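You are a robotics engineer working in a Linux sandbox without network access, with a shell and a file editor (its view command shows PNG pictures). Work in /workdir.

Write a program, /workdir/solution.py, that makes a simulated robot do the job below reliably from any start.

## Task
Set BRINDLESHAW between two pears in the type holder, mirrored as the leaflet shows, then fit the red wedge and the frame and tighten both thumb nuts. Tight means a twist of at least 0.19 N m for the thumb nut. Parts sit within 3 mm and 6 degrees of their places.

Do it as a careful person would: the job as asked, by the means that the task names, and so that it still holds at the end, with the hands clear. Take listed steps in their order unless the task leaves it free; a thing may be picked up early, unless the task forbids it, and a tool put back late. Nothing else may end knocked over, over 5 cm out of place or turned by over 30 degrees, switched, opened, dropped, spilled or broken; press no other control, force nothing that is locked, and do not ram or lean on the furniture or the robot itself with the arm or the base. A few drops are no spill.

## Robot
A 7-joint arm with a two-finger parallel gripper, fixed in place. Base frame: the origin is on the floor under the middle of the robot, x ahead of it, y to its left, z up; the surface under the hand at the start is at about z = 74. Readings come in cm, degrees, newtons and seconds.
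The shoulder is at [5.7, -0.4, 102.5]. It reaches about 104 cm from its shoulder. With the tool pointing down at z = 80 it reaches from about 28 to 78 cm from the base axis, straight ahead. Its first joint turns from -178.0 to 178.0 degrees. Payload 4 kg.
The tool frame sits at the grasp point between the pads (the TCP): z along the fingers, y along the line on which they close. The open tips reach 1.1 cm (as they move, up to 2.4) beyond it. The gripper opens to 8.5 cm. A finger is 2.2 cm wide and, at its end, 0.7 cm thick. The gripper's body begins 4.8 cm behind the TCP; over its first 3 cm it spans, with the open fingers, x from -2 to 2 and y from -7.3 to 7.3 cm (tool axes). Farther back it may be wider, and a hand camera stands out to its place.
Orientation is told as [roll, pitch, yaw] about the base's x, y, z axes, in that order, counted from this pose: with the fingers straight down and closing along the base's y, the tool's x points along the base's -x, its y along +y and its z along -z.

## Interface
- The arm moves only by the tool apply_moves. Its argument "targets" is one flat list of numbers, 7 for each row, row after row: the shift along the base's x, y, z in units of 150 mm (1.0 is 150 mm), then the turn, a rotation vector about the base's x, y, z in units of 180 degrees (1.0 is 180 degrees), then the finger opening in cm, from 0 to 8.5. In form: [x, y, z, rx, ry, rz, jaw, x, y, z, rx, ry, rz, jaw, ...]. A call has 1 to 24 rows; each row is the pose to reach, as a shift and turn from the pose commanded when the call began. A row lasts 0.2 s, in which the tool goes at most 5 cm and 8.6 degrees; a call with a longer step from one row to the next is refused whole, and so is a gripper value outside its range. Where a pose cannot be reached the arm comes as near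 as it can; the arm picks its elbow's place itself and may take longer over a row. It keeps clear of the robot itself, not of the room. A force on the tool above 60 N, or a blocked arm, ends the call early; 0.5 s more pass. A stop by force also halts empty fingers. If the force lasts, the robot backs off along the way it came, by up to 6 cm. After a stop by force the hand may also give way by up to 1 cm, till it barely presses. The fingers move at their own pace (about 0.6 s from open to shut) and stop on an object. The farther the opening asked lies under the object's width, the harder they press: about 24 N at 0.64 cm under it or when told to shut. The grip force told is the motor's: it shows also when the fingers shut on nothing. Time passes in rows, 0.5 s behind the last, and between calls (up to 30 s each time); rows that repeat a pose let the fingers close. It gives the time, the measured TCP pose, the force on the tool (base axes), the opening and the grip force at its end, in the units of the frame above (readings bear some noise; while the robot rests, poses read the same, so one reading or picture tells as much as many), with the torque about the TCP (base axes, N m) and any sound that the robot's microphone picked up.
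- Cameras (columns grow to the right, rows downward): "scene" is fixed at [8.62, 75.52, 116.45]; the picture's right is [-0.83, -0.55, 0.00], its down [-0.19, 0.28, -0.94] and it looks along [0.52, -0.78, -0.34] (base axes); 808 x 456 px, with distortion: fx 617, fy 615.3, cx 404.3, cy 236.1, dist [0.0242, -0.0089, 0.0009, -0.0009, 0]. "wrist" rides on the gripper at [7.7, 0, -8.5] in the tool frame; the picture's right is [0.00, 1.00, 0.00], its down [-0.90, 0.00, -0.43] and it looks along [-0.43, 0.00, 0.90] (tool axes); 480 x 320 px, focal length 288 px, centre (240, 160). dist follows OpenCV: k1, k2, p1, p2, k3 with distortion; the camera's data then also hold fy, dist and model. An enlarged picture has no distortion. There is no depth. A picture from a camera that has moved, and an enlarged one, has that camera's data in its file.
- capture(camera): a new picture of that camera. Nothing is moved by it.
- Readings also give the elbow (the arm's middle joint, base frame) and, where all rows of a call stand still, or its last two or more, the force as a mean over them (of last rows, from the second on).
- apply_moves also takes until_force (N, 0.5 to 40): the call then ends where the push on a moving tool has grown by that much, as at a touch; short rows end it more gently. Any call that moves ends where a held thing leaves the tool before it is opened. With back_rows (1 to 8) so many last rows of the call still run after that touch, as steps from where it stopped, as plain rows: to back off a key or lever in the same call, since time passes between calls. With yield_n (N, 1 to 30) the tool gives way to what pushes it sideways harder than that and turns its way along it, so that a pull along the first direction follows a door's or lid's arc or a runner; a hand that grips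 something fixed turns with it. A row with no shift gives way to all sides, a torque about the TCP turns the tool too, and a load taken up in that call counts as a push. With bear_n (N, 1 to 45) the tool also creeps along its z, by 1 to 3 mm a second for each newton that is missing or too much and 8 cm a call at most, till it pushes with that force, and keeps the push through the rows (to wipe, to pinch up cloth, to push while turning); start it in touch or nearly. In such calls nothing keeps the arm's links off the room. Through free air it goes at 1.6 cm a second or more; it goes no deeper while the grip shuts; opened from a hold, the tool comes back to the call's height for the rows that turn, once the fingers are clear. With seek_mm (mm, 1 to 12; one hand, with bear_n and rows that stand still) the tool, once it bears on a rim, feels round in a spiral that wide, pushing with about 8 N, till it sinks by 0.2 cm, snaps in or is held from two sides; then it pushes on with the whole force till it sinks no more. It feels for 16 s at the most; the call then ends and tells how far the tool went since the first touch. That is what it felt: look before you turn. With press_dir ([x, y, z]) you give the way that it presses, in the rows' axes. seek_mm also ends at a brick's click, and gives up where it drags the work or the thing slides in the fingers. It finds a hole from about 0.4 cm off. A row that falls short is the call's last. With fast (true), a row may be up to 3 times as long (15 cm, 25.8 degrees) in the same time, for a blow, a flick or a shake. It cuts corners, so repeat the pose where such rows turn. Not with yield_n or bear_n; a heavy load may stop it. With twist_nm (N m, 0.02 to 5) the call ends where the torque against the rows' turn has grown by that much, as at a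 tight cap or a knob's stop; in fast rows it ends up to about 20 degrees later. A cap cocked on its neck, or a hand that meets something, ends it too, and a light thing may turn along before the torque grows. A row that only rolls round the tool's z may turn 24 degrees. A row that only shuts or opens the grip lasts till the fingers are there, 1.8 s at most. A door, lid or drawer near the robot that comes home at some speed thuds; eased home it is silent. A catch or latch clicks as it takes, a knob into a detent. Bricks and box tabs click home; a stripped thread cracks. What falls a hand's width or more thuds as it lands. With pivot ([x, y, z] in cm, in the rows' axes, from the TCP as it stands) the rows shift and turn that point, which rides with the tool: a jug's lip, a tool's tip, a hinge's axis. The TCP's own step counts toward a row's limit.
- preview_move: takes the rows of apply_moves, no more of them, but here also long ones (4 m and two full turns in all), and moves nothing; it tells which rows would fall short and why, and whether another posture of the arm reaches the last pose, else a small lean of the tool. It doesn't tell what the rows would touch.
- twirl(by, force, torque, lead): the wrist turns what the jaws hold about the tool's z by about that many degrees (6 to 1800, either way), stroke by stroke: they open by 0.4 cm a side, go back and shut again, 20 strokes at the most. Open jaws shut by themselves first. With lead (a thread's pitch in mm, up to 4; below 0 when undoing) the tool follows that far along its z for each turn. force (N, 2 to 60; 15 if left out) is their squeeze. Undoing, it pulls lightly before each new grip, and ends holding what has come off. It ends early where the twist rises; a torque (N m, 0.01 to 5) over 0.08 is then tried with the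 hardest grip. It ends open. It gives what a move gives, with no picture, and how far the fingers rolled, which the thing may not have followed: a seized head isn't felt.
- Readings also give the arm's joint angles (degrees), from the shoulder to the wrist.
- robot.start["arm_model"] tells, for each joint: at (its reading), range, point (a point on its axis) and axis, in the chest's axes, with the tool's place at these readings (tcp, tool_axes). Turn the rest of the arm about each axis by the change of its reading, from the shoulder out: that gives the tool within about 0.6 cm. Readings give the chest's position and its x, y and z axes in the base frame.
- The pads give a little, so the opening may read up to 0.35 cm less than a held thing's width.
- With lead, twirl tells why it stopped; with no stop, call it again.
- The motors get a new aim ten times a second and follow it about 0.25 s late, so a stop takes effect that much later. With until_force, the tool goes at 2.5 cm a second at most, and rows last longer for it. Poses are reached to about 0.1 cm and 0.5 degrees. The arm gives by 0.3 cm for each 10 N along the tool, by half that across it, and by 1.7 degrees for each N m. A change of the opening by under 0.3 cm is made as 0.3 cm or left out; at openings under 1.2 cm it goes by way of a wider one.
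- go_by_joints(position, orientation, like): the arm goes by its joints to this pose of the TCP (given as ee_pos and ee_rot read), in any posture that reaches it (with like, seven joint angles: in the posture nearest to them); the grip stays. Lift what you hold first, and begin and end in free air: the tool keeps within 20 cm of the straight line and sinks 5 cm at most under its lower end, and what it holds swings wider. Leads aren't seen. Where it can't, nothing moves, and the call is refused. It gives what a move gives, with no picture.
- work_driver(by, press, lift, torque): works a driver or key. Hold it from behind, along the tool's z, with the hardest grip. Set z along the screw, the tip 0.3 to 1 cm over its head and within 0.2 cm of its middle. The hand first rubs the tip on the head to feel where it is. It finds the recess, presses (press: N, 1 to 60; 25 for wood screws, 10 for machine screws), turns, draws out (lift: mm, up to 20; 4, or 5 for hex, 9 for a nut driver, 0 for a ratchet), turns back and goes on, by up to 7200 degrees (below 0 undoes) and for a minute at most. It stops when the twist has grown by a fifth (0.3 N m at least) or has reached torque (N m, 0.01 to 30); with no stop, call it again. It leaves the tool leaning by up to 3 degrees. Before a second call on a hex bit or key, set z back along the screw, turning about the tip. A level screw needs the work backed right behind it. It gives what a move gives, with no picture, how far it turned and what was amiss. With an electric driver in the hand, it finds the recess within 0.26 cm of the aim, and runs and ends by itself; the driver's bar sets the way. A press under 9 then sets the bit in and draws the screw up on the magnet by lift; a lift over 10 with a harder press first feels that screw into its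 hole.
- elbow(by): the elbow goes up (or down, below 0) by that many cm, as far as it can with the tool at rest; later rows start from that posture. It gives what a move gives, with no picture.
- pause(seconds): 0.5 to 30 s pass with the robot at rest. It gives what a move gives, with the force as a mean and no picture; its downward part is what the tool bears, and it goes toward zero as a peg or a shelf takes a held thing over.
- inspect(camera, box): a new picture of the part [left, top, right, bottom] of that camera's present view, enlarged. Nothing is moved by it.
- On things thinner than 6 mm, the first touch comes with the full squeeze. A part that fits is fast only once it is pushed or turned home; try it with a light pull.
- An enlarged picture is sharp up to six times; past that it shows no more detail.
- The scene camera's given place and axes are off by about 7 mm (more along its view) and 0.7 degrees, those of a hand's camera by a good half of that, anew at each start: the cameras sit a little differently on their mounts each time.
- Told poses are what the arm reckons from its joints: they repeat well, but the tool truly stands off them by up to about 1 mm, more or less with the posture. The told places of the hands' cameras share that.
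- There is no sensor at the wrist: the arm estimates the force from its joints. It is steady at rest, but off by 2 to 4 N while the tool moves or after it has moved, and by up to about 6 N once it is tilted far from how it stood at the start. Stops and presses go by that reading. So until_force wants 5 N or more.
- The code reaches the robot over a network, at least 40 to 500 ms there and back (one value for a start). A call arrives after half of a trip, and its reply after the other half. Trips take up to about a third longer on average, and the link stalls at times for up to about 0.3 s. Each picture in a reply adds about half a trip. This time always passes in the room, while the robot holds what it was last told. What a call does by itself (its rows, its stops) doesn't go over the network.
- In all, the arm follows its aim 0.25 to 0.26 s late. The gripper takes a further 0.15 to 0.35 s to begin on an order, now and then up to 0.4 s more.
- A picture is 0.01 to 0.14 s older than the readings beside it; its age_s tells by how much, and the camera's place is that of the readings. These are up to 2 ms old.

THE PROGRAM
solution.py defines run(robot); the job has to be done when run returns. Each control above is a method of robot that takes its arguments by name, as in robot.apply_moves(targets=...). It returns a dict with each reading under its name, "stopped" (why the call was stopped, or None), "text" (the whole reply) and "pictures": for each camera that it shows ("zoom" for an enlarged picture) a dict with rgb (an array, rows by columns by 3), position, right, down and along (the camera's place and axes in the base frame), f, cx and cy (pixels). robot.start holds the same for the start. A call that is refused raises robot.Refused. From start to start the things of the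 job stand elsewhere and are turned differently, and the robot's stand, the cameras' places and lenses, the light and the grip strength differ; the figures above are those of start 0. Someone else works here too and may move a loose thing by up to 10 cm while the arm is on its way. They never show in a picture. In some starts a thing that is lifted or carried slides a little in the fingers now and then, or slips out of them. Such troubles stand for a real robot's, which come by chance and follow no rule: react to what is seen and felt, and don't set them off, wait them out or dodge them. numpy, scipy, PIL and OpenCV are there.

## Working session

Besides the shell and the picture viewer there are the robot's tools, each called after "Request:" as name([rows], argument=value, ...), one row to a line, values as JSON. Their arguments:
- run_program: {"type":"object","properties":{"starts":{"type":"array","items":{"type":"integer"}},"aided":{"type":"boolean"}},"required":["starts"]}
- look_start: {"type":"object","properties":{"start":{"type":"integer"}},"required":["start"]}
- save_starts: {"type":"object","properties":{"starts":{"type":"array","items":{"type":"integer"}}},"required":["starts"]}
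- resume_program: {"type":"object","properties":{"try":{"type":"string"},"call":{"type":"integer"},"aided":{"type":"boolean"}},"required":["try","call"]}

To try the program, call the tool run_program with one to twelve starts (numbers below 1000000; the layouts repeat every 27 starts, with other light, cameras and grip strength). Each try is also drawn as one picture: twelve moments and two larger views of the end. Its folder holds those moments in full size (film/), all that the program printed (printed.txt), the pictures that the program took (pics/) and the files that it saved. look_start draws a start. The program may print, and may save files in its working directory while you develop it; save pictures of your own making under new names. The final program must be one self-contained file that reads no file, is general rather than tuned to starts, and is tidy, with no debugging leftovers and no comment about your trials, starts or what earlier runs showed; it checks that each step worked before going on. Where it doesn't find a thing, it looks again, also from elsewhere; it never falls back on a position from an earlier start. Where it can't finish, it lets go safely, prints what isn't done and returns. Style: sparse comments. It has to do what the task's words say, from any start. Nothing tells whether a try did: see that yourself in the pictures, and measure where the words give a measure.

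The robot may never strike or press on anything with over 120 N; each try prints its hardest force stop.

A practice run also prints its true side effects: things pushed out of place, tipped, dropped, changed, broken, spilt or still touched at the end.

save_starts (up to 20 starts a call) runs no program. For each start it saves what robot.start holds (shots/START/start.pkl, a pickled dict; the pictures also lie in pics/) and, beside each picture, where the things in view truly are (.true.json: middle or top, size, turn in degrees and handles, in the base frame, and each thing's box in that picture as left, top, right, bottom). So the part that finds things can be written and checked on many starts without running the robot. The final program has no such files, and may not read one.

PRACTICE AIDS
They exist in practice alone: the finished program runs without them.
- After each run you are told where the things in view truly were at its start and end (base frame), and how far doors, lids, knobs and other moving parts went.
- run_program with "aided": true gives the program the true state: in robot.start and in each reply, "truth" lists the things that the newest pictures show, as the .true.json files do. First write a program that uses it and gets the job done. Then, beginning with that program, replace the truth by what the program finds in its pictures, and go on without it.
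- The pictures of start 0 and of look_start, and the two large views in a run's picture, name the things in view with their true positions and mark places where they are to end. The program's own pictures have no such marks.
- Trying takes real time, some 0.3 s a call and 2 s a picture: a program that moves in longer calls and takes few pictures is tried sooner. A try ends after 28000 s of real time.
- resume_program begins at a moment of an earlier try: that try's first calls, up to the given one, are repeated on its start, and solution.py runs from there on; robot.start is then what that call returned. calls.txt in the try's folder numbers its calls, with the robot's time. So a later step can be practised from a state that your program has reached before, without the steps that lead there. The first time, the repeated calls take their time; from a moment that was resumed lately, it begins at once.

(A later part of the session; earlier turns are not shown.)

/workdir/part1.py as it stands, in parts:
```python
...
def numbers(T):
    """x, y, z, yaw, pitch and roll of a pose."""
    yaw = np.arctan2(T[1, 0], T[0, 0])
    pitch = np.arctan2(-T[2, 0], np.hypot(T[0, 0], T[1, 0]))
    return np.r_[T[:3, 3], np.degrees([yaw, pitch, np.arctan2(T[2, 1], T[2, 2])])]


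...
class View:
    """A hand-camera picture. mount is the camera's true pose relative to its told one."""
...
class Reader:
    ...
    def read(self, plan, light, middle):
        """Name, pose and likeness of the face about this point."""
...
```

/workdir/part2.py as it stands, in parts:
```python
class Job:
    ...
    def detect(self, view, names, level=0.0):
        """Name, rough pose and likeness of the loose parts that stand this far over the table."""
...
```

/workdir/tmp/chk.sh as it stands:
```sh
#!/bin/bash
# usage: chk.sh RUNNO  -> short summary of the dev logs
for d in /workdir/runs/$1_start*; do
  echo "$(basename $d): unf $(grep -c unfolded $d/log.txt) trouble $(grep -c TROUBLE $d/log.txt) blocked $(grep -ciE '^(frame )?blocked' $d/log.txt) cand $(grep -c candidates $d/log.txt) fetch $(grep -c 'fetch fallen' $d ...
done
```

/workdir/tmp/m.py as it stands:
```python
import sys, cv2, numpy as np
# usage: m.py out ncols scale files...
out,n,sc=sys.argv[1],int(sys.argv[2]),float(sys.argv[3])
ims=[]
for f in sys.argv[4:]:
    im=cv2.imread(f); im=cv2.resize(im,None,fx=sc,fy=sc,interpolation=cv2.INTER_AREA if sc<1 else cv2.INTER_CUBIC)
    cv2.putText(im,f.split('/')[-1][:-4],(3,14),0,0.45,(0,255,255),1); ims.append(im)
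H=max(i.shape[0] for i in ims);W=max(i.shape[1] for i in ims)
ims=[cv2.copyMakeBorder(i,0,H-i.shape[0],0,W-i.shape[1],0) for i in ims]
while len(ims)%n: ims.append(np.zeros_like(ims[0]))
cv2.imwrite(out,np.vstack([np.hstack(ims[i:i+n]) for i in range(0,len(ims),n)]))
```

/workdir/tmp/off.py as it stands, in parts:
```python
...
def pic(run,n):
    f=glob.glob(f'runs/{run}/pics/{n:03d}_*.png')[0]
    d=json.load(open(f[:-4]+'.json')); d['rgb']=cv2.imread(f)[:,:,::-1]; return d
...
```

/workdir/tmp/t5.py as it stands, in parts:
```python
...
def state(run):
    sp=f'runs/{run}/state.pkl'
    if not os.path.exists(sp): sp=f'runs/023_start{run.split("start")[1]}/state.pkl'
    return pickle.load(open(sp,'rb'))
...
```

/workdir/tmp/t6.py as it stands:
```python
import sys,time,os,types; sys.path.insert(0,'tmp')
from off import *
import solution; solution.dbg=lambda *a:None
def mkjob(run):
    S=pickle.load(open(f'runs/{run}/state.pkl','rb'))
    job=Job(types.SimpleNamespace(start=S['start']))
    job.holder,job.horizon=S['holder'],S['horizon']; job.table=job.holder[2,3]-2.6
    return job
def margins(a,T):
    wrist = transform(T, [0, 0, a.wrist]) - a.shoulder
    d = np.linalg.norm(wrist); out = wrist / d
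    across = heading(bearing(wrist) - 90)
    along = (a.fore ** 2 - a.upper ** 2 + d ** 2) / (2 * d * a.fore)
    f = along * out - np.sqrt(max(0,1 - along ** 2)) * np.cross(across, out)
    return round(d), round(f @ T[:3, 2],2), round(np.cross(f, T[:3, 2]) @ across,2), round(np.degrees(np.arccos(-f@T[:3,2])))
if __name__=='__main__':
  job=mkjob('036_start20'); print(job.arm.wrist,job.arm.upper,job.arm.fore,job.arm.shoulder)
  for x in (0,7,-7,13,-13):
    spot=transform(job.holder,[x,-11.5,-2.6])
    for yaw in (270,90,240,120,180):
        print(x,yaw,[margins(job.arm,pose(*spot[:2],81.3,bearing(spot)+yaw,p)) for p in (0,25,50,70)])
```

Request:
run_program(starts=[27,29,31,32,35,38,41,44])

```text
start 27: the program ran to its end; ended at 1153 s after 471 calls; force stops 0; side effects: none; picture: runs/042_start27/film.png
truly, at the start (base frame, cm): pear ornament middle [52.7, 29.6, 75.6], turned 128.0 degrees; letter b type middle [60.2, 26.8, 75.6], turned 36.0 degrees; letter r type middle [51.1, -34.3, 75.6], turned -104.0 degrees; letter i type middle [47.5, 27.2, 75.6], turned -69.0 degrees; letter n type middle [54.5, -46.6, 75.6], turned 93.0 degrees; letter d type middle [49.9, 22.0, 75.6], turned -68.0 degrees; letter l type middle [50.0, -39.9, 75.6], turned 160.0 degrees; letter e type middle [55.6, -41.0, 75.6], turned -96.0 degrees; letter s type middle [55.1, 24.4, 75.6], turned -56.0 degrees; letter h type middle [55.4, 37.1, 75.6], turned -76.0 degrees; letter a type middle [45.1, 32.3, 75.6], turned -152.0 degrees; letter w type middle [50.3, 34.7, 75.6], turned -78.0 degrees; pear ornament middle [48.9, -45.5, 75.6], turned -97.0 degrees; locking wedge middle [44.4, -38.8, 75.4], turned -12.0 degrees; locking frame middle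 [66.0, -9.1, 75.7], turned -89.0 degrees; thumb nut middle [75.7, 3.1, 74.5], turned -82.0 degrees
truly, at the end (base frame, cm): pear ornament middle [56.5, 3.4, 77.2], turned -90.0 degrees; letter b type middle [56.5, -13.3, 77.2], turned -90.0 degrees; letter r type middle [56.5, -11.8, 77.2], turned -90.0 degrees; letter i type middle [56.5, -10.5, 77.2], turned -90.0 degrees; letter n type middle [56.5, -9.3, 77.2], turned -90.0 degrees; letter d type middle [56.5, -7.8, 77.2], turned -90.0 degrees; letter l type middle [56.5, -6.3, 77.2], turned -90.0 degrees; letter e type middle [56.5, -5.0, 77.2], turned -90.0 degrees; letter s type middle [56.5, -3.5, 77.2], turned -90.0 degrees; letter h type middle [56.5, -2.0, 77.2], turned -90.0 degrees; letter a type middle [56.5, -0.4, 77.2], turned -90.0 degrees; letter w type middle [56.5, 1.6, 77.2], turned -90.0 degrees; pear ornament middle [56.5, -14.8, 77.2], turned -90.0 degrees; locking wedge middle [56.5, 4.6, 77.0], turned 90.0 degrees; locking frame middle [56.6, -5.1, 76.9], turned -90.0 degrees; thumb nut middle [56.5, 9.0, 77.7], turned 165.0 degrees
Trying again: * left the fingers
Trying again: wedge left the fingers
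Done: the line is set and wedged, the frame is on and both nuts are tightened.

start 29: the program ran to its end; ended at 1264 s after 556 calls; force stops 0; side effects: none; picture: runs/042_start29/film.png
truly, at the start (base frame, cm): pear ornament middle [59.0, 24.9, 75.6], turned 78.0 degrees; letter b type middle [61.7, 17.3, 75.6], turned -14.0 degrees; letter r type middle [48.3, -34.0, 75.6], turned -105.0 degrees; letter i type middle [53.8, 27.4, 75.6], turned -120.0 degrees; letter n type middle [51.3, -46.4, 75.6], turned 91.0 degrees; letter d type middle [51.4, 22.2, 75.6], turned -118.0 degrees; letter l type middle [47.0, -39.6, 75.6], turned 159.0 degrees; letter e type middle [52.6, -40.9, 75.6], turned -97.0 degrees; letter s type middle [56.5, 19.8, 75.6], turned -106.0 degrees; letter h type middle [66.6, 27.7, 75.6], turned -126.0 degrees; letter a type middle [56.3, 32.5, 75.6], turned 158.0 degrees; letter w type middle [61.4, 30.1, 75.6], turned -128.0 degrees; pear ornament middle [45.8, -45.2, 75.6], turned -99.0 degrees; locking wedge middle [41.5, -38.3, 75.4], turned -13.0 degrees; locking frame middle [61.1, -8.1, 75.7], turned -92.0 degrees; thumb nut middle [69.7, 0.2, 74.5], turned -44.0 degrees
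truly, at the end (base frame, cm): pear ornament middle [51.5, -1.5, 77.2], turned -90.0 degrees; letter b type middle [51.5, -18.2, 77.2], turned -90.0 degrees; letter r type middle [51.5, -16.7, 77.2], turned -90.0 degrees; letter i type middle [51.5, -15.4, 77.2], turned -90.0 degrees; letter n type middle [51.5, -14.2, 77.2], turned -90.0 degrees; letter d type middle [51.5, -12.7, 77.2], turned -90.0 degrees; letter l type middle [51.5, -11.2, 77.2], turned -90.0 degrees; letter e type middle [51.5, -9.9, 77.2], turned -90.0 degrees; letter s type middle [51.5, -8.4, 77.2], turned -90.0 degrees; letter h type middle [51.5, -6.9, 77.2], turned -90.0 degrees; letter a type middle [51.5, -5.3, 77.2], turned -90.0 degrees; letter w type middle [51.5, -3.3, 77.2], turned -90.0 degrees; pear ornament middle [51.5, -19.7, 77.2], turned -90.0 degrees; locking wedge middle [51.5, -0.3, 77.0], turned -90.0 degrees; locking frame middle [51.5, -10.0, 76.9], turned -90.0 degrees; thumb nut middle [51.5, -24.0, 77.7], turned 21.0 degrees
Trying again: B left the fingers
Trying again: wedge left the fingers
Done: the line is set and wedged, the frame is on and both nuts are tightened.

start 31: the program ran to its end; ended at 1458 s after 528 calls; force stops 0; side effects: none; picture: runs/042_start31/film.png
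truly, at the start (base frame, cm): pear ornament middle [58.3, 34.1, 75.6], turned 137.0 degrees; letter b type middle [66.2, 32.6, 75.6], turned 45.0 degrees; letter r type middle [56.2, -29.2, 75.6], turned -130.0 degrees; letter i type middle [53.5, 30.9, 75.6], turned -60.0 degrees; letter n type middle [53.9, -41.7, 75.6], turned 67.0 degrees; letter d type middle [56.7, 26.2, 75.6], turned -58.0 degrees; letter l type middle [52.8, -33.7, 75.6], turned 134.0 degrees; letter e type middle [57.3, -37.2, 75.6], turned -121.0 degrees; letter s type middle [61.5, 29.4, 75.6], turned -46.0 degrees; letter h type middle [59.8, 42.1, 75.6], turned -67.0 degrees; letter a type middle [50.3, 35.7, 75.6], turned -142.0 degrees; letter w type middle [55.1, 38.9, 75.6], turned -69.0 degrees; pear ornament middle [49.3, -38.3, 75.6], turned -123.0 degrees; locking wedge middle [48.2, -30.3, 75.4], turned -37.0 degrees; locking frame middle [68.9, 1.0, 75.7], turned -91.0 degrees; thumb nut middle [76.4, 18.8, 74.5], turned -169.0 degrees
truly, at the end (base frame, cm): pear ornament middle [56.5, -9.8, 77.2], turned -90.0 degrees; letter b type middle [56.5, -8.3, 77.2], turned -90.0 degrees; letter r type middle [56.5, -6.7, 77.2], turned -90.0 degrees; letter i type middle [56.5, -5.5, 77.2], turned -90.0 degrees; letter n type middle [56.5, -4.2, 77.2], turned -90.0 degrees; letter d type middle [56.5, -2.7, 77.2], turned -90.0 degrees; letter l type middle [56.5, -1.2, 77.2], turned -90.0 degrees; letter e type middle [56.5, 0.2, 77.2], turned -90.0 degrees; letter s type middle [56.5, 1.7, 77.2], turned -90.0 degrees; letter h type middle [56.5, 3.2, 77.2], turned -90.0 degrees; letter a type middle [56.5, 4.8, 77.2], turned -90.0 degrees; letter w type middle [56.5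, 6.8, 77.2], turned -90.0 degrees; pear ornament middle [56.5, 8.6, 77.2], turned -90.0 degrees; locking wedge middle [56.5, 9.9, 77.0], turned -90.0 degrees; locking frame middle [56.5, -0.1, 76.9], turned -90.0 degrees; thumb nut middle [56.5, -14.0, 77.7], turned -14.0 degrees
Trying again: R left the fingers
Trying again: R left the fingers
Done: the line is set and wedged, the frame is on and both nuts are tightened.

start 32: the program ran to its end; ended at 1400 s after 572 calls; force stops 0; side effects: none; picture: runs/042_start32/film.png
truly, at the start (base frame, cm): pear ornament middle [52.7, 33.5, 75.6], turned 85.0 degrees; letter b type middle [56.4, 26.3, 75.6], turned -7.0 degrees; letter r type middle [59.4, -30.7, 75.6], turned -85.0 degrees; letter i type middle [47.3, 35.3, 75.6], turned -112.0 degrees; letter n type middle [66.6, -41.3, 75.6], turned 111.0 degrees; letter d type middle [45.5, 29.9, 75.6], turned -111.0 degrees; letter l type middle [60.2, -36.4, 75.6], turned 179.0 degrees; letter e type middle [65.8, -35.6, 75.6], turned -77.0 degrees; letter s type middle [51.0, 28.1, 75.6], turned -99.0 degrees; letter h type middle [59.9, 37.2, 75.6], turned -119.0 degrees; letter a type middle [49.1, 40.7, 75.6], turned 165.0 degrees; letter w type middle [54.5, 38.9, 75.6], turned -121.0 degrees; pear ornament middle [60.9, -42.0, 75.6], turned -79.0 degrees; locking wedge middle [54.5, -37.1, 75.4], turned 7.0 degrees; locking frame middle [67.4, 2.1, 75.7], turned -81.0 degrees; thumb nut middle [76.6, 17.3, 74.5], turned 22.0 degrees
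truly, at the end (base frame, cm): pear ornament middle [56.5, -9.7, 77.2], turned -90.0 degrees; letter b type middle [56.5, -8.2, 77.2], turned -90.0 degrees; letter r type middle [56.5, -6.6, 77.2], turned -90.0 degrees; letter i type middle [56.5, -5.4, 77.2], turned -90.0 degrees; letter n type middle [56.5, -4.2, 77.2], turned -90.0 degrees; letter d type middle [56.5, -2.6, 77.2], turned -90.0 degrees; letter l type middle [56.5, -1.2, 77.2], turned -90.0 degrees; letter e type middle [56.5, 0.2, 77.2], turned -90.0 degrees; letter s type middle [56.5, 1.7, 77.2], turned -90.0 degrees; letter h type middle [56.5, 3.2, 77.2], turned -90.0 degrees; letter a type middle [56.5, 4.8, 77.2], turned -90.0 degrees; letter w type middle [56.5, 6.7, 77.2], turned -90.0 degrees; pear ornament middle [56.5, 8.5, 77.2], turned -90.0 degrees; locking wedge middle [56.5, 9.8, 77.0], turned 90.0 degrees; locking frame middle [56.5, 0.0, 76.9], turned -90.0 degrees; thumb nut middle [56.5, 14.0, 77.7], turned -105.0 degrees
Trying again: N left the fingers
Trying again: S left the fingers
Trying again: nut left the fingers
Done: the line is set and wedged, the frame is on and both nuts are tightened.

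start 35: the program ran to its end; ended at 1012 s after 434 calls; force stops 0; side effects: none; picture: runs/042_start35/film.png
truly, at the start (base frame, cm): pear ornament middle [46.7, 24.9, 75.6], turned 101.0 degrees; letter b type middle [52.1, 18.9, 75.6], turned 8.0 degrees; letter r type middle [51.1, -31.4, 75.6], turned -113.0 degrees; letter i type middle [41.0, 25.1, 75.6], turned -97.0 degrees; letter n type middle [52.6, -44.1, 75.6], turned 84.0 degrees; letter d type middle [40.7, 19.4, 75.6], turned -95.0 degrees; letter l type middle [49.2, -36.8, 75.6], turned 151.0 degrees; letter e type middle [54.5, -38.7, 75.6], turned -104.0 degrees; letter s type middle [46.4, 19.2, 75.6], turned -83.0 degrees; letter h type middle [52.6, 30.3, 75.6], turned -104.0 degrees; letter a type middle [41.2, 30.8, 75.6], turned -179.0 degrees; letter w type middle [46.9, 30.6, 75.6], turned -106.0 degrees; pear ornament middle [47.2, -42.1, 75.6], turned -106.0 degrees; locking wedge middle [43.8, -34.8, 75.4], turned -21.0 degrees; locking frame middle [64.0, 0.1, 75.7], turned -92.0 degrees; thumb nut middle [72.6, 10.2, 74.5], turned -90.0 degrees
truly, at the end (base frame, cm): pear ornament middle [51.5, 3.5, 77.2], turned -90.0 degrees; letter b type middle [51.5, -13.3, 77.2], turned -90.0 degrees; letter r type middle [51.5, -11.7, 77.2], turned -90.0 degrees; letter i type middle [51.5, -10.4, 77.2], turned -90.0 degrees; letter n type middle [51.5, -9.2, 77.2], turned -90.0 degrees; letter d type middle [51.5, -7.7, 77.2], turned -90.0 degrees; letter l type middle [51.5, -6.2, 77.2], turned -90.0 degrees; letter e type middle [51.5, -4.8, 77.2], turned -90.0 degrees; letter s type middle [51.5, -3.3, 77.2], turned -90.0 degrees; letter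 h type middle [51.5, -1.8, 77.2], turned -90.0 degrees; letter a type middle [51.5, -0.2, 77.2], turned -90.0 degrees; letter w type middle [51.5, 1.7, 77.2], turned -90.0 degrees; pear ornament middle [51.5, -14.8, 77.2], turned -90.0 degrees; locking wedge middle [51.5, 4.9, 77.0], turned -90.0 degrees; locking frame middle [51.5, -5.0, 76.9], turned -90.0 degrees; thumb nut middle [51.5, -19.0, 77.7], turned 117.0 degrees
Done: the line is set and wedged, the frame is on and both nuts are tightened.

start 38: the program ran to its end; ended at 1066 s after 461 calls; force stops 0; side effects: none; picture: runs/042_start38/film.png
truly, at the start (base frame, cm): pear ornament middle [50.3, 28.5, 75.6], turned 80.0 degrees; letter b type middle [53.2, 21.0, 75.6], turned -13.0 degrees; letter r type middle [48.9, -32.8, 75.6], turned -67.0 degrees; letter i type middle [45.0, 30.7, 75.6], turned -118.0 degrees; letter n type middle [59.0, -40.6, 75.6], turned 130.0 degrees; letter d type middle [42.8, 25.5, 75.6], turned -116.0 degrees; letter l type middle [51.4, -37.9, 75.6], turned -163.0 degrees; letter e type middle [56.5, -35.4, 75.6], turned -58.0 degrees; letter s type middle [48.0, 23.2, 75.6], turned -104.0 degrees; letter h type middle [57.8, 31.4, 75.6], turned -125.0 degrees; letter a type middle [47.3, 36.0, 75.6], turned 160.0 degrees; letter w type middle [52.5, 33.7, 75.6], turned -127.0 degrees; pear ornament middle [53.9, -43.1, 75.6], turned -60.0 degrees; locking wedge middle [46.3, -40.4, 75.4], turned 26.0 degrees; locking frame middle [62.7, -4.2, 75.7], turned -90.0 degrees; thumb nut middle [68.3, 15.4, 74.5], turned -100.0 degrees
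truly, at the end (base frame, cm): pear ornament middle [51.5, -14.7, 77.2], turned -90.0 degrees; letter b type middle [51.5, -13.2, 77.2], turned -90.0 degrees; letter r type middle [51.5, -11.7, 77.2], turned -90.0 degrees; letter i type middle [51.5, -10.4, 77.2], turned -90.0 degrees; letter n type middle [51.5, -9.2, 77.2], turned -90.0 degrees; letter d type middle [51.5, -7.7, 77.2], turned -90.0 degrees; letter l type middle [51.5, -6.2, 77.2], turned -90.0 degrees; letter e type middle [51.5, -4.9, 77.2], turned -90.0 degrees; letter s type middle [51.5, -3.4, 77.2], turned -90.0 degrees; letter h type middle [51.5, -1.9, 77.2], turned -90.0 degrees; letter a type middle [51.5, -0.3, 77.2], turned -90.0 degrees; letter w type middle [51.5, 1.7, 77.2], turned -90.0 degrees; pear ornament middle [51.5, 3.5, 77.2], turned -90.0 degrees; locking wedge middle [51.5, 4.7, 77.0], turned 90.0 degrees; locking frame middle [51.5, -5.0, 76.9], turned -90.0 degrees; thumb nut middle [51.5, -19.0, 77.7], turned -72.0 degrees
Trying again: the fingers did not close on *
Done: the line is set and wedged, the frame is on and both nuts are tightened.

start 41: the program ran to its end; ended at 903 s after 647 calls; force stops 0; side effects: none; picture: runs/042_start41/film.png
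truly, at the start (base frame, cm): pear ornament middle [64.9, 26.2, 75.6], turned 100.0 degrees; letter b type middle [70.2, 20.2, 75.6], turned 8.0 degrees; letter r type middle [60.1, -41.1, 75.6], turned -106.0 degrees; letter i type middle [59.2, 26.5, 75.6], turned -97.0 degrees; letter n type middle [62.9, -53.5, 75.6], turned 90.0 degrees; letter d type middle [58.9, 20.8, 75.6], turned -96.0 degrees; letter l type middle [58.7, -46.6, 75.6], turned 158.0 degrees; letter e type middle [64.2, -48.0, 75.6], turned -98.0 degrees; letter s type middle [64.5, 20.5, 75.6], turned -84.0 degrees; letter h type middle [70.9, 31.6, 75.6], turned -104.0 degrees; letter a type middle [59.5, 32.2, 75.6], turned -180.0 degrees; letter w type middle [65.2, 31.9, 75.6], turned -106.0 degrees; pear ornament middle [57.3, -52.2, 75.6], turned -100.0 degrees; locking wedge middle [53.2, -45.3, 75.4], turned -14.0 degrees; locking frame middle [72.3, -16.1, 75.7], turned -96.0 degrees; thumb nut middle [70.9, 5.1, 74.5], turned -61.0 degrees
truly, at the end (base frame, cm): pear ornament middle [64.9, 26.2, 75.6], turned 100.0 degrees; letter b type middle [61.5, -18.3, 77.2], turned -90.0 degrees; letter r type middle [61.5, -16.7, 77.2], turned -90.0 degrees; letter i type middle [61.5, -15.4, 77.2], turned -90.0 degrees; letter n type middle [61.5, -14.2, 77.2], turned -90.0 degrees; letter d type middle [61.5, -12.6, 77.2], turned -90.0 degrees; letter l type middle [61.5, -11.2, 77.2], turned -90.0 degrees; letter e type middle [61.5, -9.8, 77.2], turned -90.0 degrees; letter s type middle [61.5, -8.3, 77.2], turned -90.0 degrees; letter h type middle [61.5, -6.8, 77.2], turned -90.0 degrees; letter a type middle [61.5, -2.8, 77.4], turned -88.0 degrees; letter w type middle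 [65.2, 31.9, 75.6], turned -106.0 degrees; pear ornament middle [61.5, -19.8, 77.2], turned -90.0 degrees; locking wedge middle [53.2, -45.3, 75.4], turned -14.0 degrees; locking frame middle [72.3, -16.1, 75.7], turned -96.0 degrees; thumb nut middle [70.9, 5.1, 74.5], turned -61.0 degrees
Trying again: H left the fingers
Trying again: A left the fingers
Stopped: A was not found within reach. Not fitted: A, W, *, wedge, frame, nut, nut.

start 44: the program ran to its end; ended at 1373 s after 640 calls; force stops 0; side effects: none; picture: runs/042_start44/film.png
truly, at the start (base frame, cm): pear ornament middle [52.8, 22.5, 75.6], turned 109.0 degrees; letter b type middle [59.0, 17.4, 75.6], turned 16.0 degrees; letter r type middle [48.0, -42.9, 75.6], turned -131.0 degrees; letter i type middle [47.1, 22.0, 75.6], turned -89.0 degrees; letter n type middle [45.2, -55.4, 75.6], turned 65.0 degrees; letter d type middle [47.7, 16.3, 75.6], turned -87.0 degrees; letter l type middle [44.4, -47.4, 75.6], turned 133.0 degrees; letter e type middle [48.8, -51.0, 75.6], turned -123.0 degrees; letter s type middle [53.3, 16.9, 75.6], turned -75.0 degrees; letter h type middle [57.9, 28.7, 75.6], turned -96.0 degrees; letter a type middle [46.6, 27.7, 75.6], turned -171.0 degrees; letter w type middle [52.3, 28.2, 75.6], turned -98.0 degrees; pear ornament middle [40.8, -51.8, 75.6], turned -125.0 degrees; locking wedge middle [39.9, -43.8, 75.4], turned -39.0 degrees; locking frame middle [61.6, -8.6, 75.7], turned -95.0 degrees; thumb nut middle [70.5, 4.2, 74.5], turned -118.0 degrees
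truly, at the end (base frame, cm): pear ornament middle [51.5, -19.8, 77.2], turned -90.0 degrees; letter b type middle [51.5, -18.3, 77.2], turned -90.0 degrees; letter r type middle [51.5, -16.7, 77.2], turned -90.0 degrees; letter i type middle [51.5, -15.5, 77.2], turned -90.0 degrees; letter n type middle [51.5, -14.3, 77.2], turned -90.0 degrees; letter d type middle [51.5, -12.7, 77.2], turned -90.0 degrees; letter l type middle [51.5, -11.2, 77.2], turned -90.0 degrees; letter e type middle [51.5, -9.8, 77.2], turned -90.0 degrees; letter s type middle [51.5, -8.4, 77.2], turned -90.0 degrees; letter h type middle [51.5, -6.9, 77.2], turned -90.0 degrees; letter a type middle [51.5, -5.3, 77.2], turned -90.0 degrees; letter w type middle [51.5, -3.3, 77.2], turned -90.0 degrees; pear ornament middle [51.5, -1.4, 77.2], turned -90.0 degrees; locking wedge middle [51.5, -0.1, 77.0], turned -90.0 degrees; locking frame middle [51.5, -10.1, 76.9], turned -90.0 degrees; thumb nut middle [51.5, -24.0, 77.7], turned 93.0 degrees
Trying again: * left the fingers
Trying again: S left the fingers
Trying again: the fingers did not close on the fallen S
Trying again: the fingers did not close on the fallen S
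Trying again: * left the fingers
Trying again: nut left the fingers
Done: the line is set and wedged, the frame is on and both nuts are tightened.
```

```bash
cd /workdir && tmp/chk.sh 042; n=$(grep -n "TROUBLE A" runs/042_start41/log.txt | cut -d: -f1); sed -n "$((n-6)),$((n+32))p" runs/042_start41/log.txt | cut -c1-210; t=$(grep "TROUBLE A" runs/042_start41/log.txt | awk '{print int($6)}'); awk -v t=$t '$2>t-5 && $2<t+25' runs/042_start41/calls.txt | grep -E "inspect|capture" | tr '\n' ';'
```

```text
042_start27: unf 1 trouble 2 blocked 0 cand 0 fetch 0 exfail 0 | h0.01 T0.4:120.0:None T0.22:2.0:the twist h0.03 T0.4:120.0:None T0.22:11.0:the twist 
042_start29: unf 1 trouble 2 blocked 0 cand 0 fetch 2 exfail 0 | h0.02 T0.4:120.0:None T0.22:37.0:the twist h0.02 T0.4:120.0:None T0.22:22.0:the twist 
042_start31: unf 1 trouble 2 blocked 0 cand 0 fetch 1 exfail 0 | h0.02 T0.4:120.0:None T0.22:2.0:the twist h0.02 T0.4:120.0:None T0.22:40.0:the twist 
042_start32: unf 1 trouble 3 blocked 0 cand 0 fetch 1 exfail 0 | h0.03 T0.4:120.0:None T0.22:2.0:the twist h0.05 T0.4:120.0:None T0.22:22.0:the twist 
042_start35: unf 1 trouble 0 blocked 0 cand 0 fetch 0 exfail 0 | h0.02 T0.4:11.0:the twist h0.05 T0.4:41.0:the twist 
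042_start38: unf 1 trouble 1 blocked 0 cand 1 fetch 0 exfail 0 | h0.07 T0.4:120.0:None T0.22:21.0:the twist h0.06 T0.4:120.0:None T0.22:0.0:the twist 
042_start41: unf 1 trouble 2 blocked 0 cand 11 fetch 0 exfail 1 | 
042_start44: unf 1 trouble 6 blocked 0 cand 0 fetch 4 exfail 0 | h0.02 T0.4:120.0:None T0.22:2.0:the twist h0.03 T0.4:2.0:the twist 
set H [-0.03 -0.05  0.   -0.02 -0.    0.  ] 1.0
crowding [0.1 0.1 0.1 0.1 0.1 0.1 0.1 0.1 0.1 0.1 0.1]
examine A [  59.45   32.3    74.37 -179.56   -0.      0.  ] 0.99
crowding [0.1 0.1 0.1 0.1 0.1 0.1 0.1 0.1 0.1 0.1 0.1]
gripped A 2.0 28.3 [ 59.8   32.31  77.63 180.44   0.     0.  ] [-1.1, -0.3, 0.2] 575.1
held A [-0.   -0.   -0.07 -0.35 -0.23 -0.02] 1.05 tight 1.0  581.7
TROUBLE A left the fingers 583.5 [ 61.53  -4.43  82.11 270.2    0.1    0.1 ] [-13.8, 47.5, -16.5, 79.8, 14.7, 54.7, 84.1]
set H [ 0.06 -0.02  0.   -0.04 -0.    0.  ] 1.0
not seen from above A [61.53 -4.43 73.93  0.   -0.    0.  ]
candidates A None [('A', [61.2, -2.6])]
not seen from above A [ 61.2   -2.63  74.33 -85.    -0.     0.  ]
elbow [-38.5, 14.6, 30.0, 86.8, -15.1, 56.0, 18.0] [-0.04 -0.04 -0.02  0.3   0.1   0.  ]
elbow [-24.6, 12.1, 22.5, 89.1, -10.1, 54.6, 12.6] [-0.04 -0.03  0.01  0.    0.1   0.1 ]
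elbow [-11.5, 10.5, 14.4, 90.6, -5.7, 53.7, 7.2] [-0.01 -0.01  0.02 -0.2   0.2   0.1 ]
elbow [40.1, 14.4, -18.4, 86.1, 10.3, 55.5, -13.2] [ 0.   -0.03  0.02 -0.2  -0.2   0.  ]
candidates A 61 [('A', [61.3, -2.7])]
not seen from above A [ 61.27  -2.7   74.33 -90.    -0.     0.  ]
elbow [-25.0, -5.6, 35.9, 106.5, -0.2, 52.6, 7.7] [-0.04 -0.02 -0.01  0.1   0.2  -0.1 ]
elbow [-16.7, -6.9, 24.8, 108.1, 1.0, 52.6, 4.7] [-0.03 -0.06 -0.02  0.1   0.2   0.2 ]
elbow [-8.4, -7.5, 14.2, 108.8, 0.6, 52.8, 2.8] [ 0.01 -0.02  0.02  0.1   0.1   0.  ]
elbow [17.0, -5.9, -17.9, 107.3, 0.0, 53.0, -4.2] [-0.08 -0.04  0.01 -0.   -0.1   0.  ]
elbow [25.6, -4.1, -28.5, 105.4, 0.8, 52.8, -6.8] [-0.06 -0.04 -0.02 -0.1  -0.   -0.2 ]
candidates A 48 [('A', [61.8, -2.7])]
not seen from above A [ 61.8   -2.7   74.33 -85.    -0.     0.  ]
elbow [-49.0, 29.9, 19.9, 63.1, -15.8, 63.9, 14.2] [-0.02 -0.03 -0.06  0.1  -0.2   0.  ]
elbow [-32.9, 27.4, 14.9, 66.6, -11.5, 61.6, 10.9] [-0.02 -0.05  0.04  0.    0.1  -0.1 ]
candidates A 72 []
elbow [22.1, -23.8, 14.6, 118.8, 11.9, 59.6, -13.9] [-0.06 -0.04 -0.04  0.3  -0.2   0.1 ]
elbow [3.3, -23.6, 17.2, 118.5, 11.1, 59.0, -9.7] [ 0.01 -0.03  0.04 -0.1  -0.1   0.1 ]
elbow [-14.1, -22.6, 21.1, 117.8, 9.9, 58.2, -4.7] [-0.03 -0.05 -0.01  0.2  -0.1  -0.2 ]
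elbow [-34.3, -20.2, 22.2, 116.6, 7.5, 57.0, 0.3] [-0.04 -0.01 -0.06  0.   -0.1   0.1 ]
candidates A 38 []
candidates A None [('A', [61.2, -2.3])]
not seen from above A [ 61.2   -2.33  74.33 -85.    -0.     0.  ]
elbow [-38.2, 14.5, 30.3, 86.9, -15.2, 56.0, 18.1] [-0.08 -0.03 -0.03  0.2   0.1   0.  ]
elbow [-24.4, 12.1, 22.9, 89.1, -10.4, 54.6, 12.8] [-0.03 -0.06  0.03 -0.1   0.2  -0.1 ]
elbow [-11.4, 10.7, 14.7, 90.2, -6.2, 54.3, 7.7] [-0.06 -0.05  0.01 -0.1  -0.2  -0.1 ]
elbow [40.2, 14.3, -18.2, 86.3, 10.2, 55.2, -12.8] [-0.03 -0.05 -0.04  0.1  -0.1   0.1 ]
candidates A 61 [('A', [61.3, -2.7])]
342 582.0 s inspect;346 586.3 s inspect;348 590.8 s inspect;350 592.9 s inspect;352 595.0 s capture;353 595.5 s inspect;354 596.1 s inspect;355 596.8 s inspect;357 599.1 s inspect;359 601.0 s inspect;362 606.4 s capture;363 606.7 s inspect;364 607.1 s inspect;
```

```bash
cd /workdir/runs/042_start41/pics && ls *.png | awk -F_ '$1>=372 && $1<=400' | tr '\n' ' '; ls *.png | wc -l; python3 - <<'E'
import json,glob
for f in sorted(glob.glob('*_zoom.json')):
    d=json.load(open(f))
    if f.startswith('0') or f.startswith('1'): continue
    if 340<int(f[:3])<460: print(f[:3],[round(x) for x in d['position']],round(d['f']),end='; ')
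E
grep -n "examine failed" -B3 -A3 ../log.txt | cut -c1-200; grep -n "fallen" ../log.txt | cut -c1-200
```

```text
375_zoom.png 378_zoom.png 380_zoom.png 387_zoom.png 391_zoom.png 393_zoom.png 395_zoom.png 397_wrist.png 398_zoom.png 399_zoom.png 400_zoom.png 291
346 [50, -10, 105] 508; 348 [57, -11, 91] 1024; 355 [62, -1, 92] 1115; 358 [50, -10, 105] 508; 360 [57, -11, 91] 1024; 367 [62, -10, 91] 860; 375 [62, -14, 91] 1014; 378 [60, 32, 105] 502; 380 [67, 32, 91] 1046; 387 [62, 7, 91] 884; 391 [61, 1, 92] 1115; 393 [62, -4, 105] 508; 395 [62, -4, 105] 550; 398 [61, -4, 114] 512; 399 [61, -4, 114] 512; 400 [61, -4, 114] 576; 403 [61, -3, 105] 502; 405 [61, -3, 105] 542; 409 [36, -49, 121] 576; 410 [36, -49, 121] 576; 414 [49, -37, 121] 576; 415 [49, -37, 121] 576; 419 [57, -21, 121] 576; 420 [57, -21, 121] 576; 423 [61, -3, 121] 576; 424 [61, -3, 121] 576; 427 [59, 15, 121] 576; 428 [59, 15, 121] 576; 431 [52, 31, 121] 576; 432 [52, 31, 121] 576; 437 [41, 45, 121] 576; 438 [41, 45, 121] 576; 440 [61, -3, 105] 502; 442 [61, -3, 105] 542; 446 [28, -39, 121] 576; 447 [28, -39, 121] 576; 451 [38, -29, 121] 576; 452 [38, -29, 121] 576; 456 [45, -16, 121] 576; 457 [45, -16, 121] 576; 8-seen I(59,27) D(59,21) H(71,32) O(71,26) W(65,32) S(65,21) *(65,26) A(60,32) nut(71,5) B(70,20) nut(80,-21) frame(72,-16) wedge(53,-45) M(66,-42) N(63,-54) E(64,-48) L(59,-47) *(57,-52) T(55,-40) R(
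9-elbow [-32.2, 42.6, 27.3, 72.4, -29.8, 45.4, 23.8] [-0.02  0.04  0.05  0.32 -0.    0.2 ]
10-crowding [0.1 0.1 0.1 0.1]
11:examine failed * [  57.4   -52.07   74.33 -100.     -0.      0.  ] 2 0.0
12-elbow [-39.3, 37.6, 14.6, 61.8, -13.9, 56.5, 11.8] [-0.03  0.02  0.06 -0.08 -0.    0.1 ]
13-candidates * None [('*', [51.9, -50.7]), ('*', [64.9, 26.3])]
14-elbow [-41.2, 35.2, 12.8, 83.7, -15.9, 37.3, 16.2] [-0.04  0.06  0.02 -0.08 -0.1   0.2 ]
216:candidates A 38 [('fallen sort', [61.6, -19.2])]
```

```bash
cd /workdir/runs/042_start41/pics && python3 /workdir/tmp/m.py /workdir/tmp/I.png 2 1.3 391_zoom.png 393_zoom.png 395_zoom.png 403_zoom.png; cat /workdir/tmp/off.py
```

```text
import sys,glob,json,re; sys.path.insert(0,'.')
from solution import *
np.set_printoptions(precision=2,suppress=True,linewidth=170)
def pics(run):
    out=[]
    for f in sorted(glob.glob(f'runs/{run}/pics/*.png'),key=lambda f:int(f.split('/')[-1].split('_')[0])):
        if f.split('/')[-1].startswith('000'): continue
        d=json.load(open(f[:-4]+'.json')); d['rgb']=cv2.imread(f)[:,:,::-1]; d['file']=f; out.append(d)
    return out
def truth(st):
    T=json.load(open(f'shots/{st%27}/pics/000_scene.true.json'))['things']
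    nm=lambda n: n[7].upper() if n.startswith('letter') else '*' if n[0]=='p' else n.split()[-1]
    return [(nm(t['name']),np.array(t['centre']),t['yaw']) for t in T]
import pickle
def pic(run,n):
    f=glob.glob(f'runs/{run}/pics/{n:03d}_*.png')[0]
    d=json.load(open(f[:-4]+'.json')); d['rgb']=cv2.imread(f)[:,:,::-1]; return d
def overlay(view,part,T,scale=2,gain=1,reach=0.15):
    im=cv2.resize(np.clip(view.rgb[:,:,::-1]*gain,0,255).astype(np.uint8),None,fx=scale,fy=scale,interpolation=cv2.INTER_CUBIC)
    for p in view.project(transform(T,part.edges(view,T)[:,:3])):
        cv2.circle(im,tuple(np.round(((p+.5)*scale-.5)*16).astype(int)),20,(0,255,0),-1,cv2.LINE_AA,4)
    for p in Match(view,part,T,reach).pixels:
        cv2.circle(im,tuple(np.round(((p+.5)*scale-.5)*16).astype(int)),16,(255,255,0),-1,cv2.LINE_AA,4)
    return im
```

View /workdir/tmp/I.png

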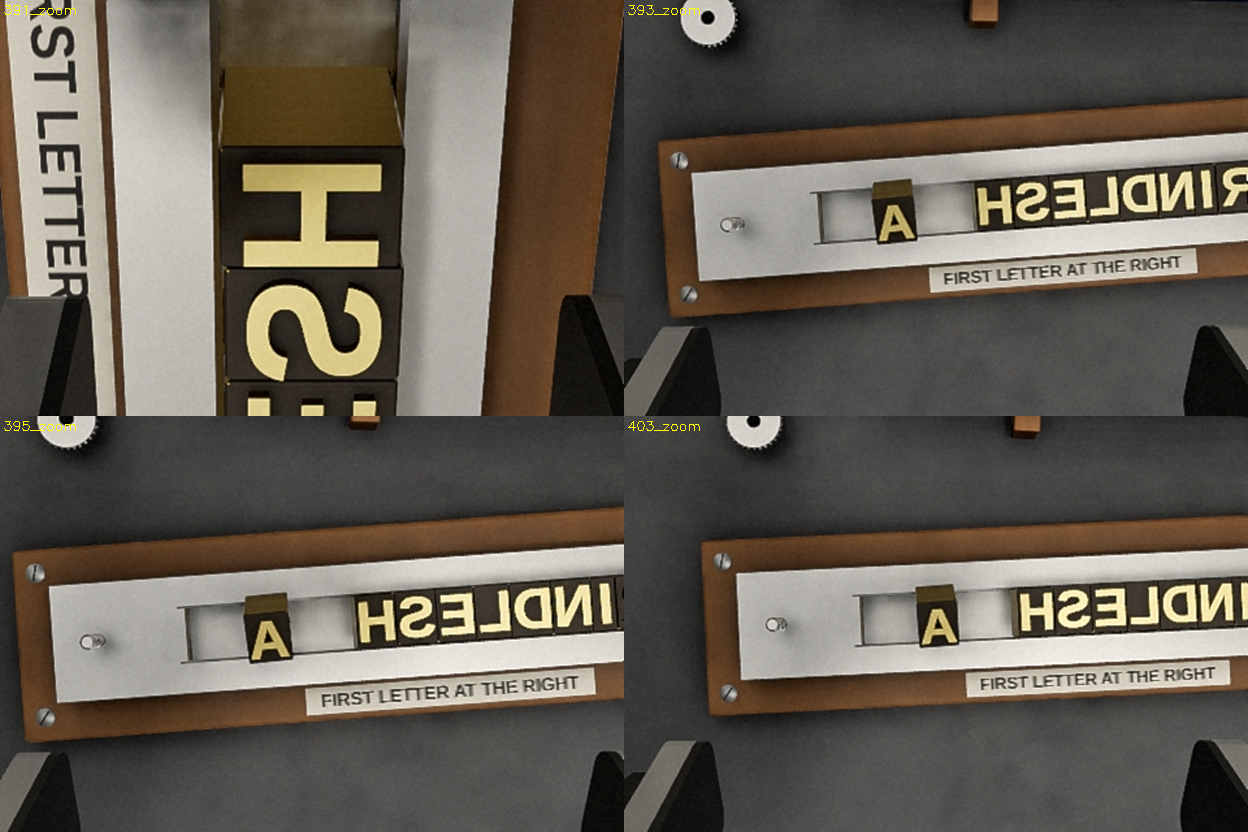

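```bash
cd /workdir && cat > tmp/t9.py <<'E'
import sys; sys.path.insert(0,'tmp')
from t6 import *
run='042_start41'; job=mkjob(run); S=pickle.load(open(f'runs/{run}/state.pkl','rb'))
R=job.reader; read=R.read
def spy(plan,light,m):
    r=read(plan,light,m)
    if abs(m[1]+2.8)<1.2: print('   prop',m,r[0],numbers(r[1])[:4],round(r[2],2))
    return r
R.read=spy
for n in (393,403,440):
    v=View(pic(run,n),S['mount'],S['tint'])
    for level in (0,1.3,2.6,4.1):
        print(n,level,[(a,numbers(T)[:4].round(1).tolist(),round(q,2)) for a,T,q in job.detect(v,['A'],level)])
E
python3 tmp/t9.py
```

```text
   prop [61.2 -2.7 76.6] A [ 61.13  -2.63  74.33 -85.  ] 0.92
393 0 [('A', [61.1, -2.6, 74.3, -85.0], 0.92)]
   prop [61.2 -2.7 77.9] A [ 61.2   -2.7   75.63 -85.  ] 0.89
393 1.3 [('A', [61.2, -2.7, 75.6, -85.0], 0.89)]
   prop [61.2 -2.7 79.2] A [ 61.2   -2.77  76.93 -85.  ] 0.78
393 2.6 []
   prop [61.2 -2.9 80.7] A [ 61.2   -2.83  78.43 -85.  ] 0.61
393 4.1 []
   prop [61.1 -2.7 76.6] A [ 61.17  -2.7   74.33 -90.  ] 0.93
403 0 [('A', [61.2, -2.7, 74.3, -90.0], 0.93)]
   prop [61.1 -2.7 77.9] A [ 61.17  -2.7   75.63 -90.  ] 0.88
403 1.3 [('A', [61.2, -2.7, 75.6, -90.0], 0.88)]
   prop [59.  -3.8 79.2] * [58.72 -3.94 76.93  0.  ] 0.65
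   prop [61.1 -2.7 79.2] A [ 61.17  -2.63  76.93 -85.  ] 0.81
403 2.6 []
   prop [61.1 -2.6 80.7] A [ 61.17  -2.6   78.43 -85.  ] 0.63
403 4.1 []
   prop [61.1 -2.7 76.6] A [ 61.17  -2.7   74.33 -85.  ] 0.91
440 0 [('A', [61.2, -2.7, 74.3, -85.0], 0.91)]
   prop [61.1 -2.7 77.9] A [ 61.17  -2.7   75.63 -90.  ] 0.9
440 1.3 [('A', [61.2, -2.7, 75.6, -90.0], 0.9)]
   prop [61.1 -2.7 79.2] A [ 61.17  -2.63  76.93 -85.  ] 0.78
440 2.6 []
   prop [61.1 -2.7 80.7] * [ 61.31  -2.63  78.43 -90.  ] 0.62
440 4.1 []
```

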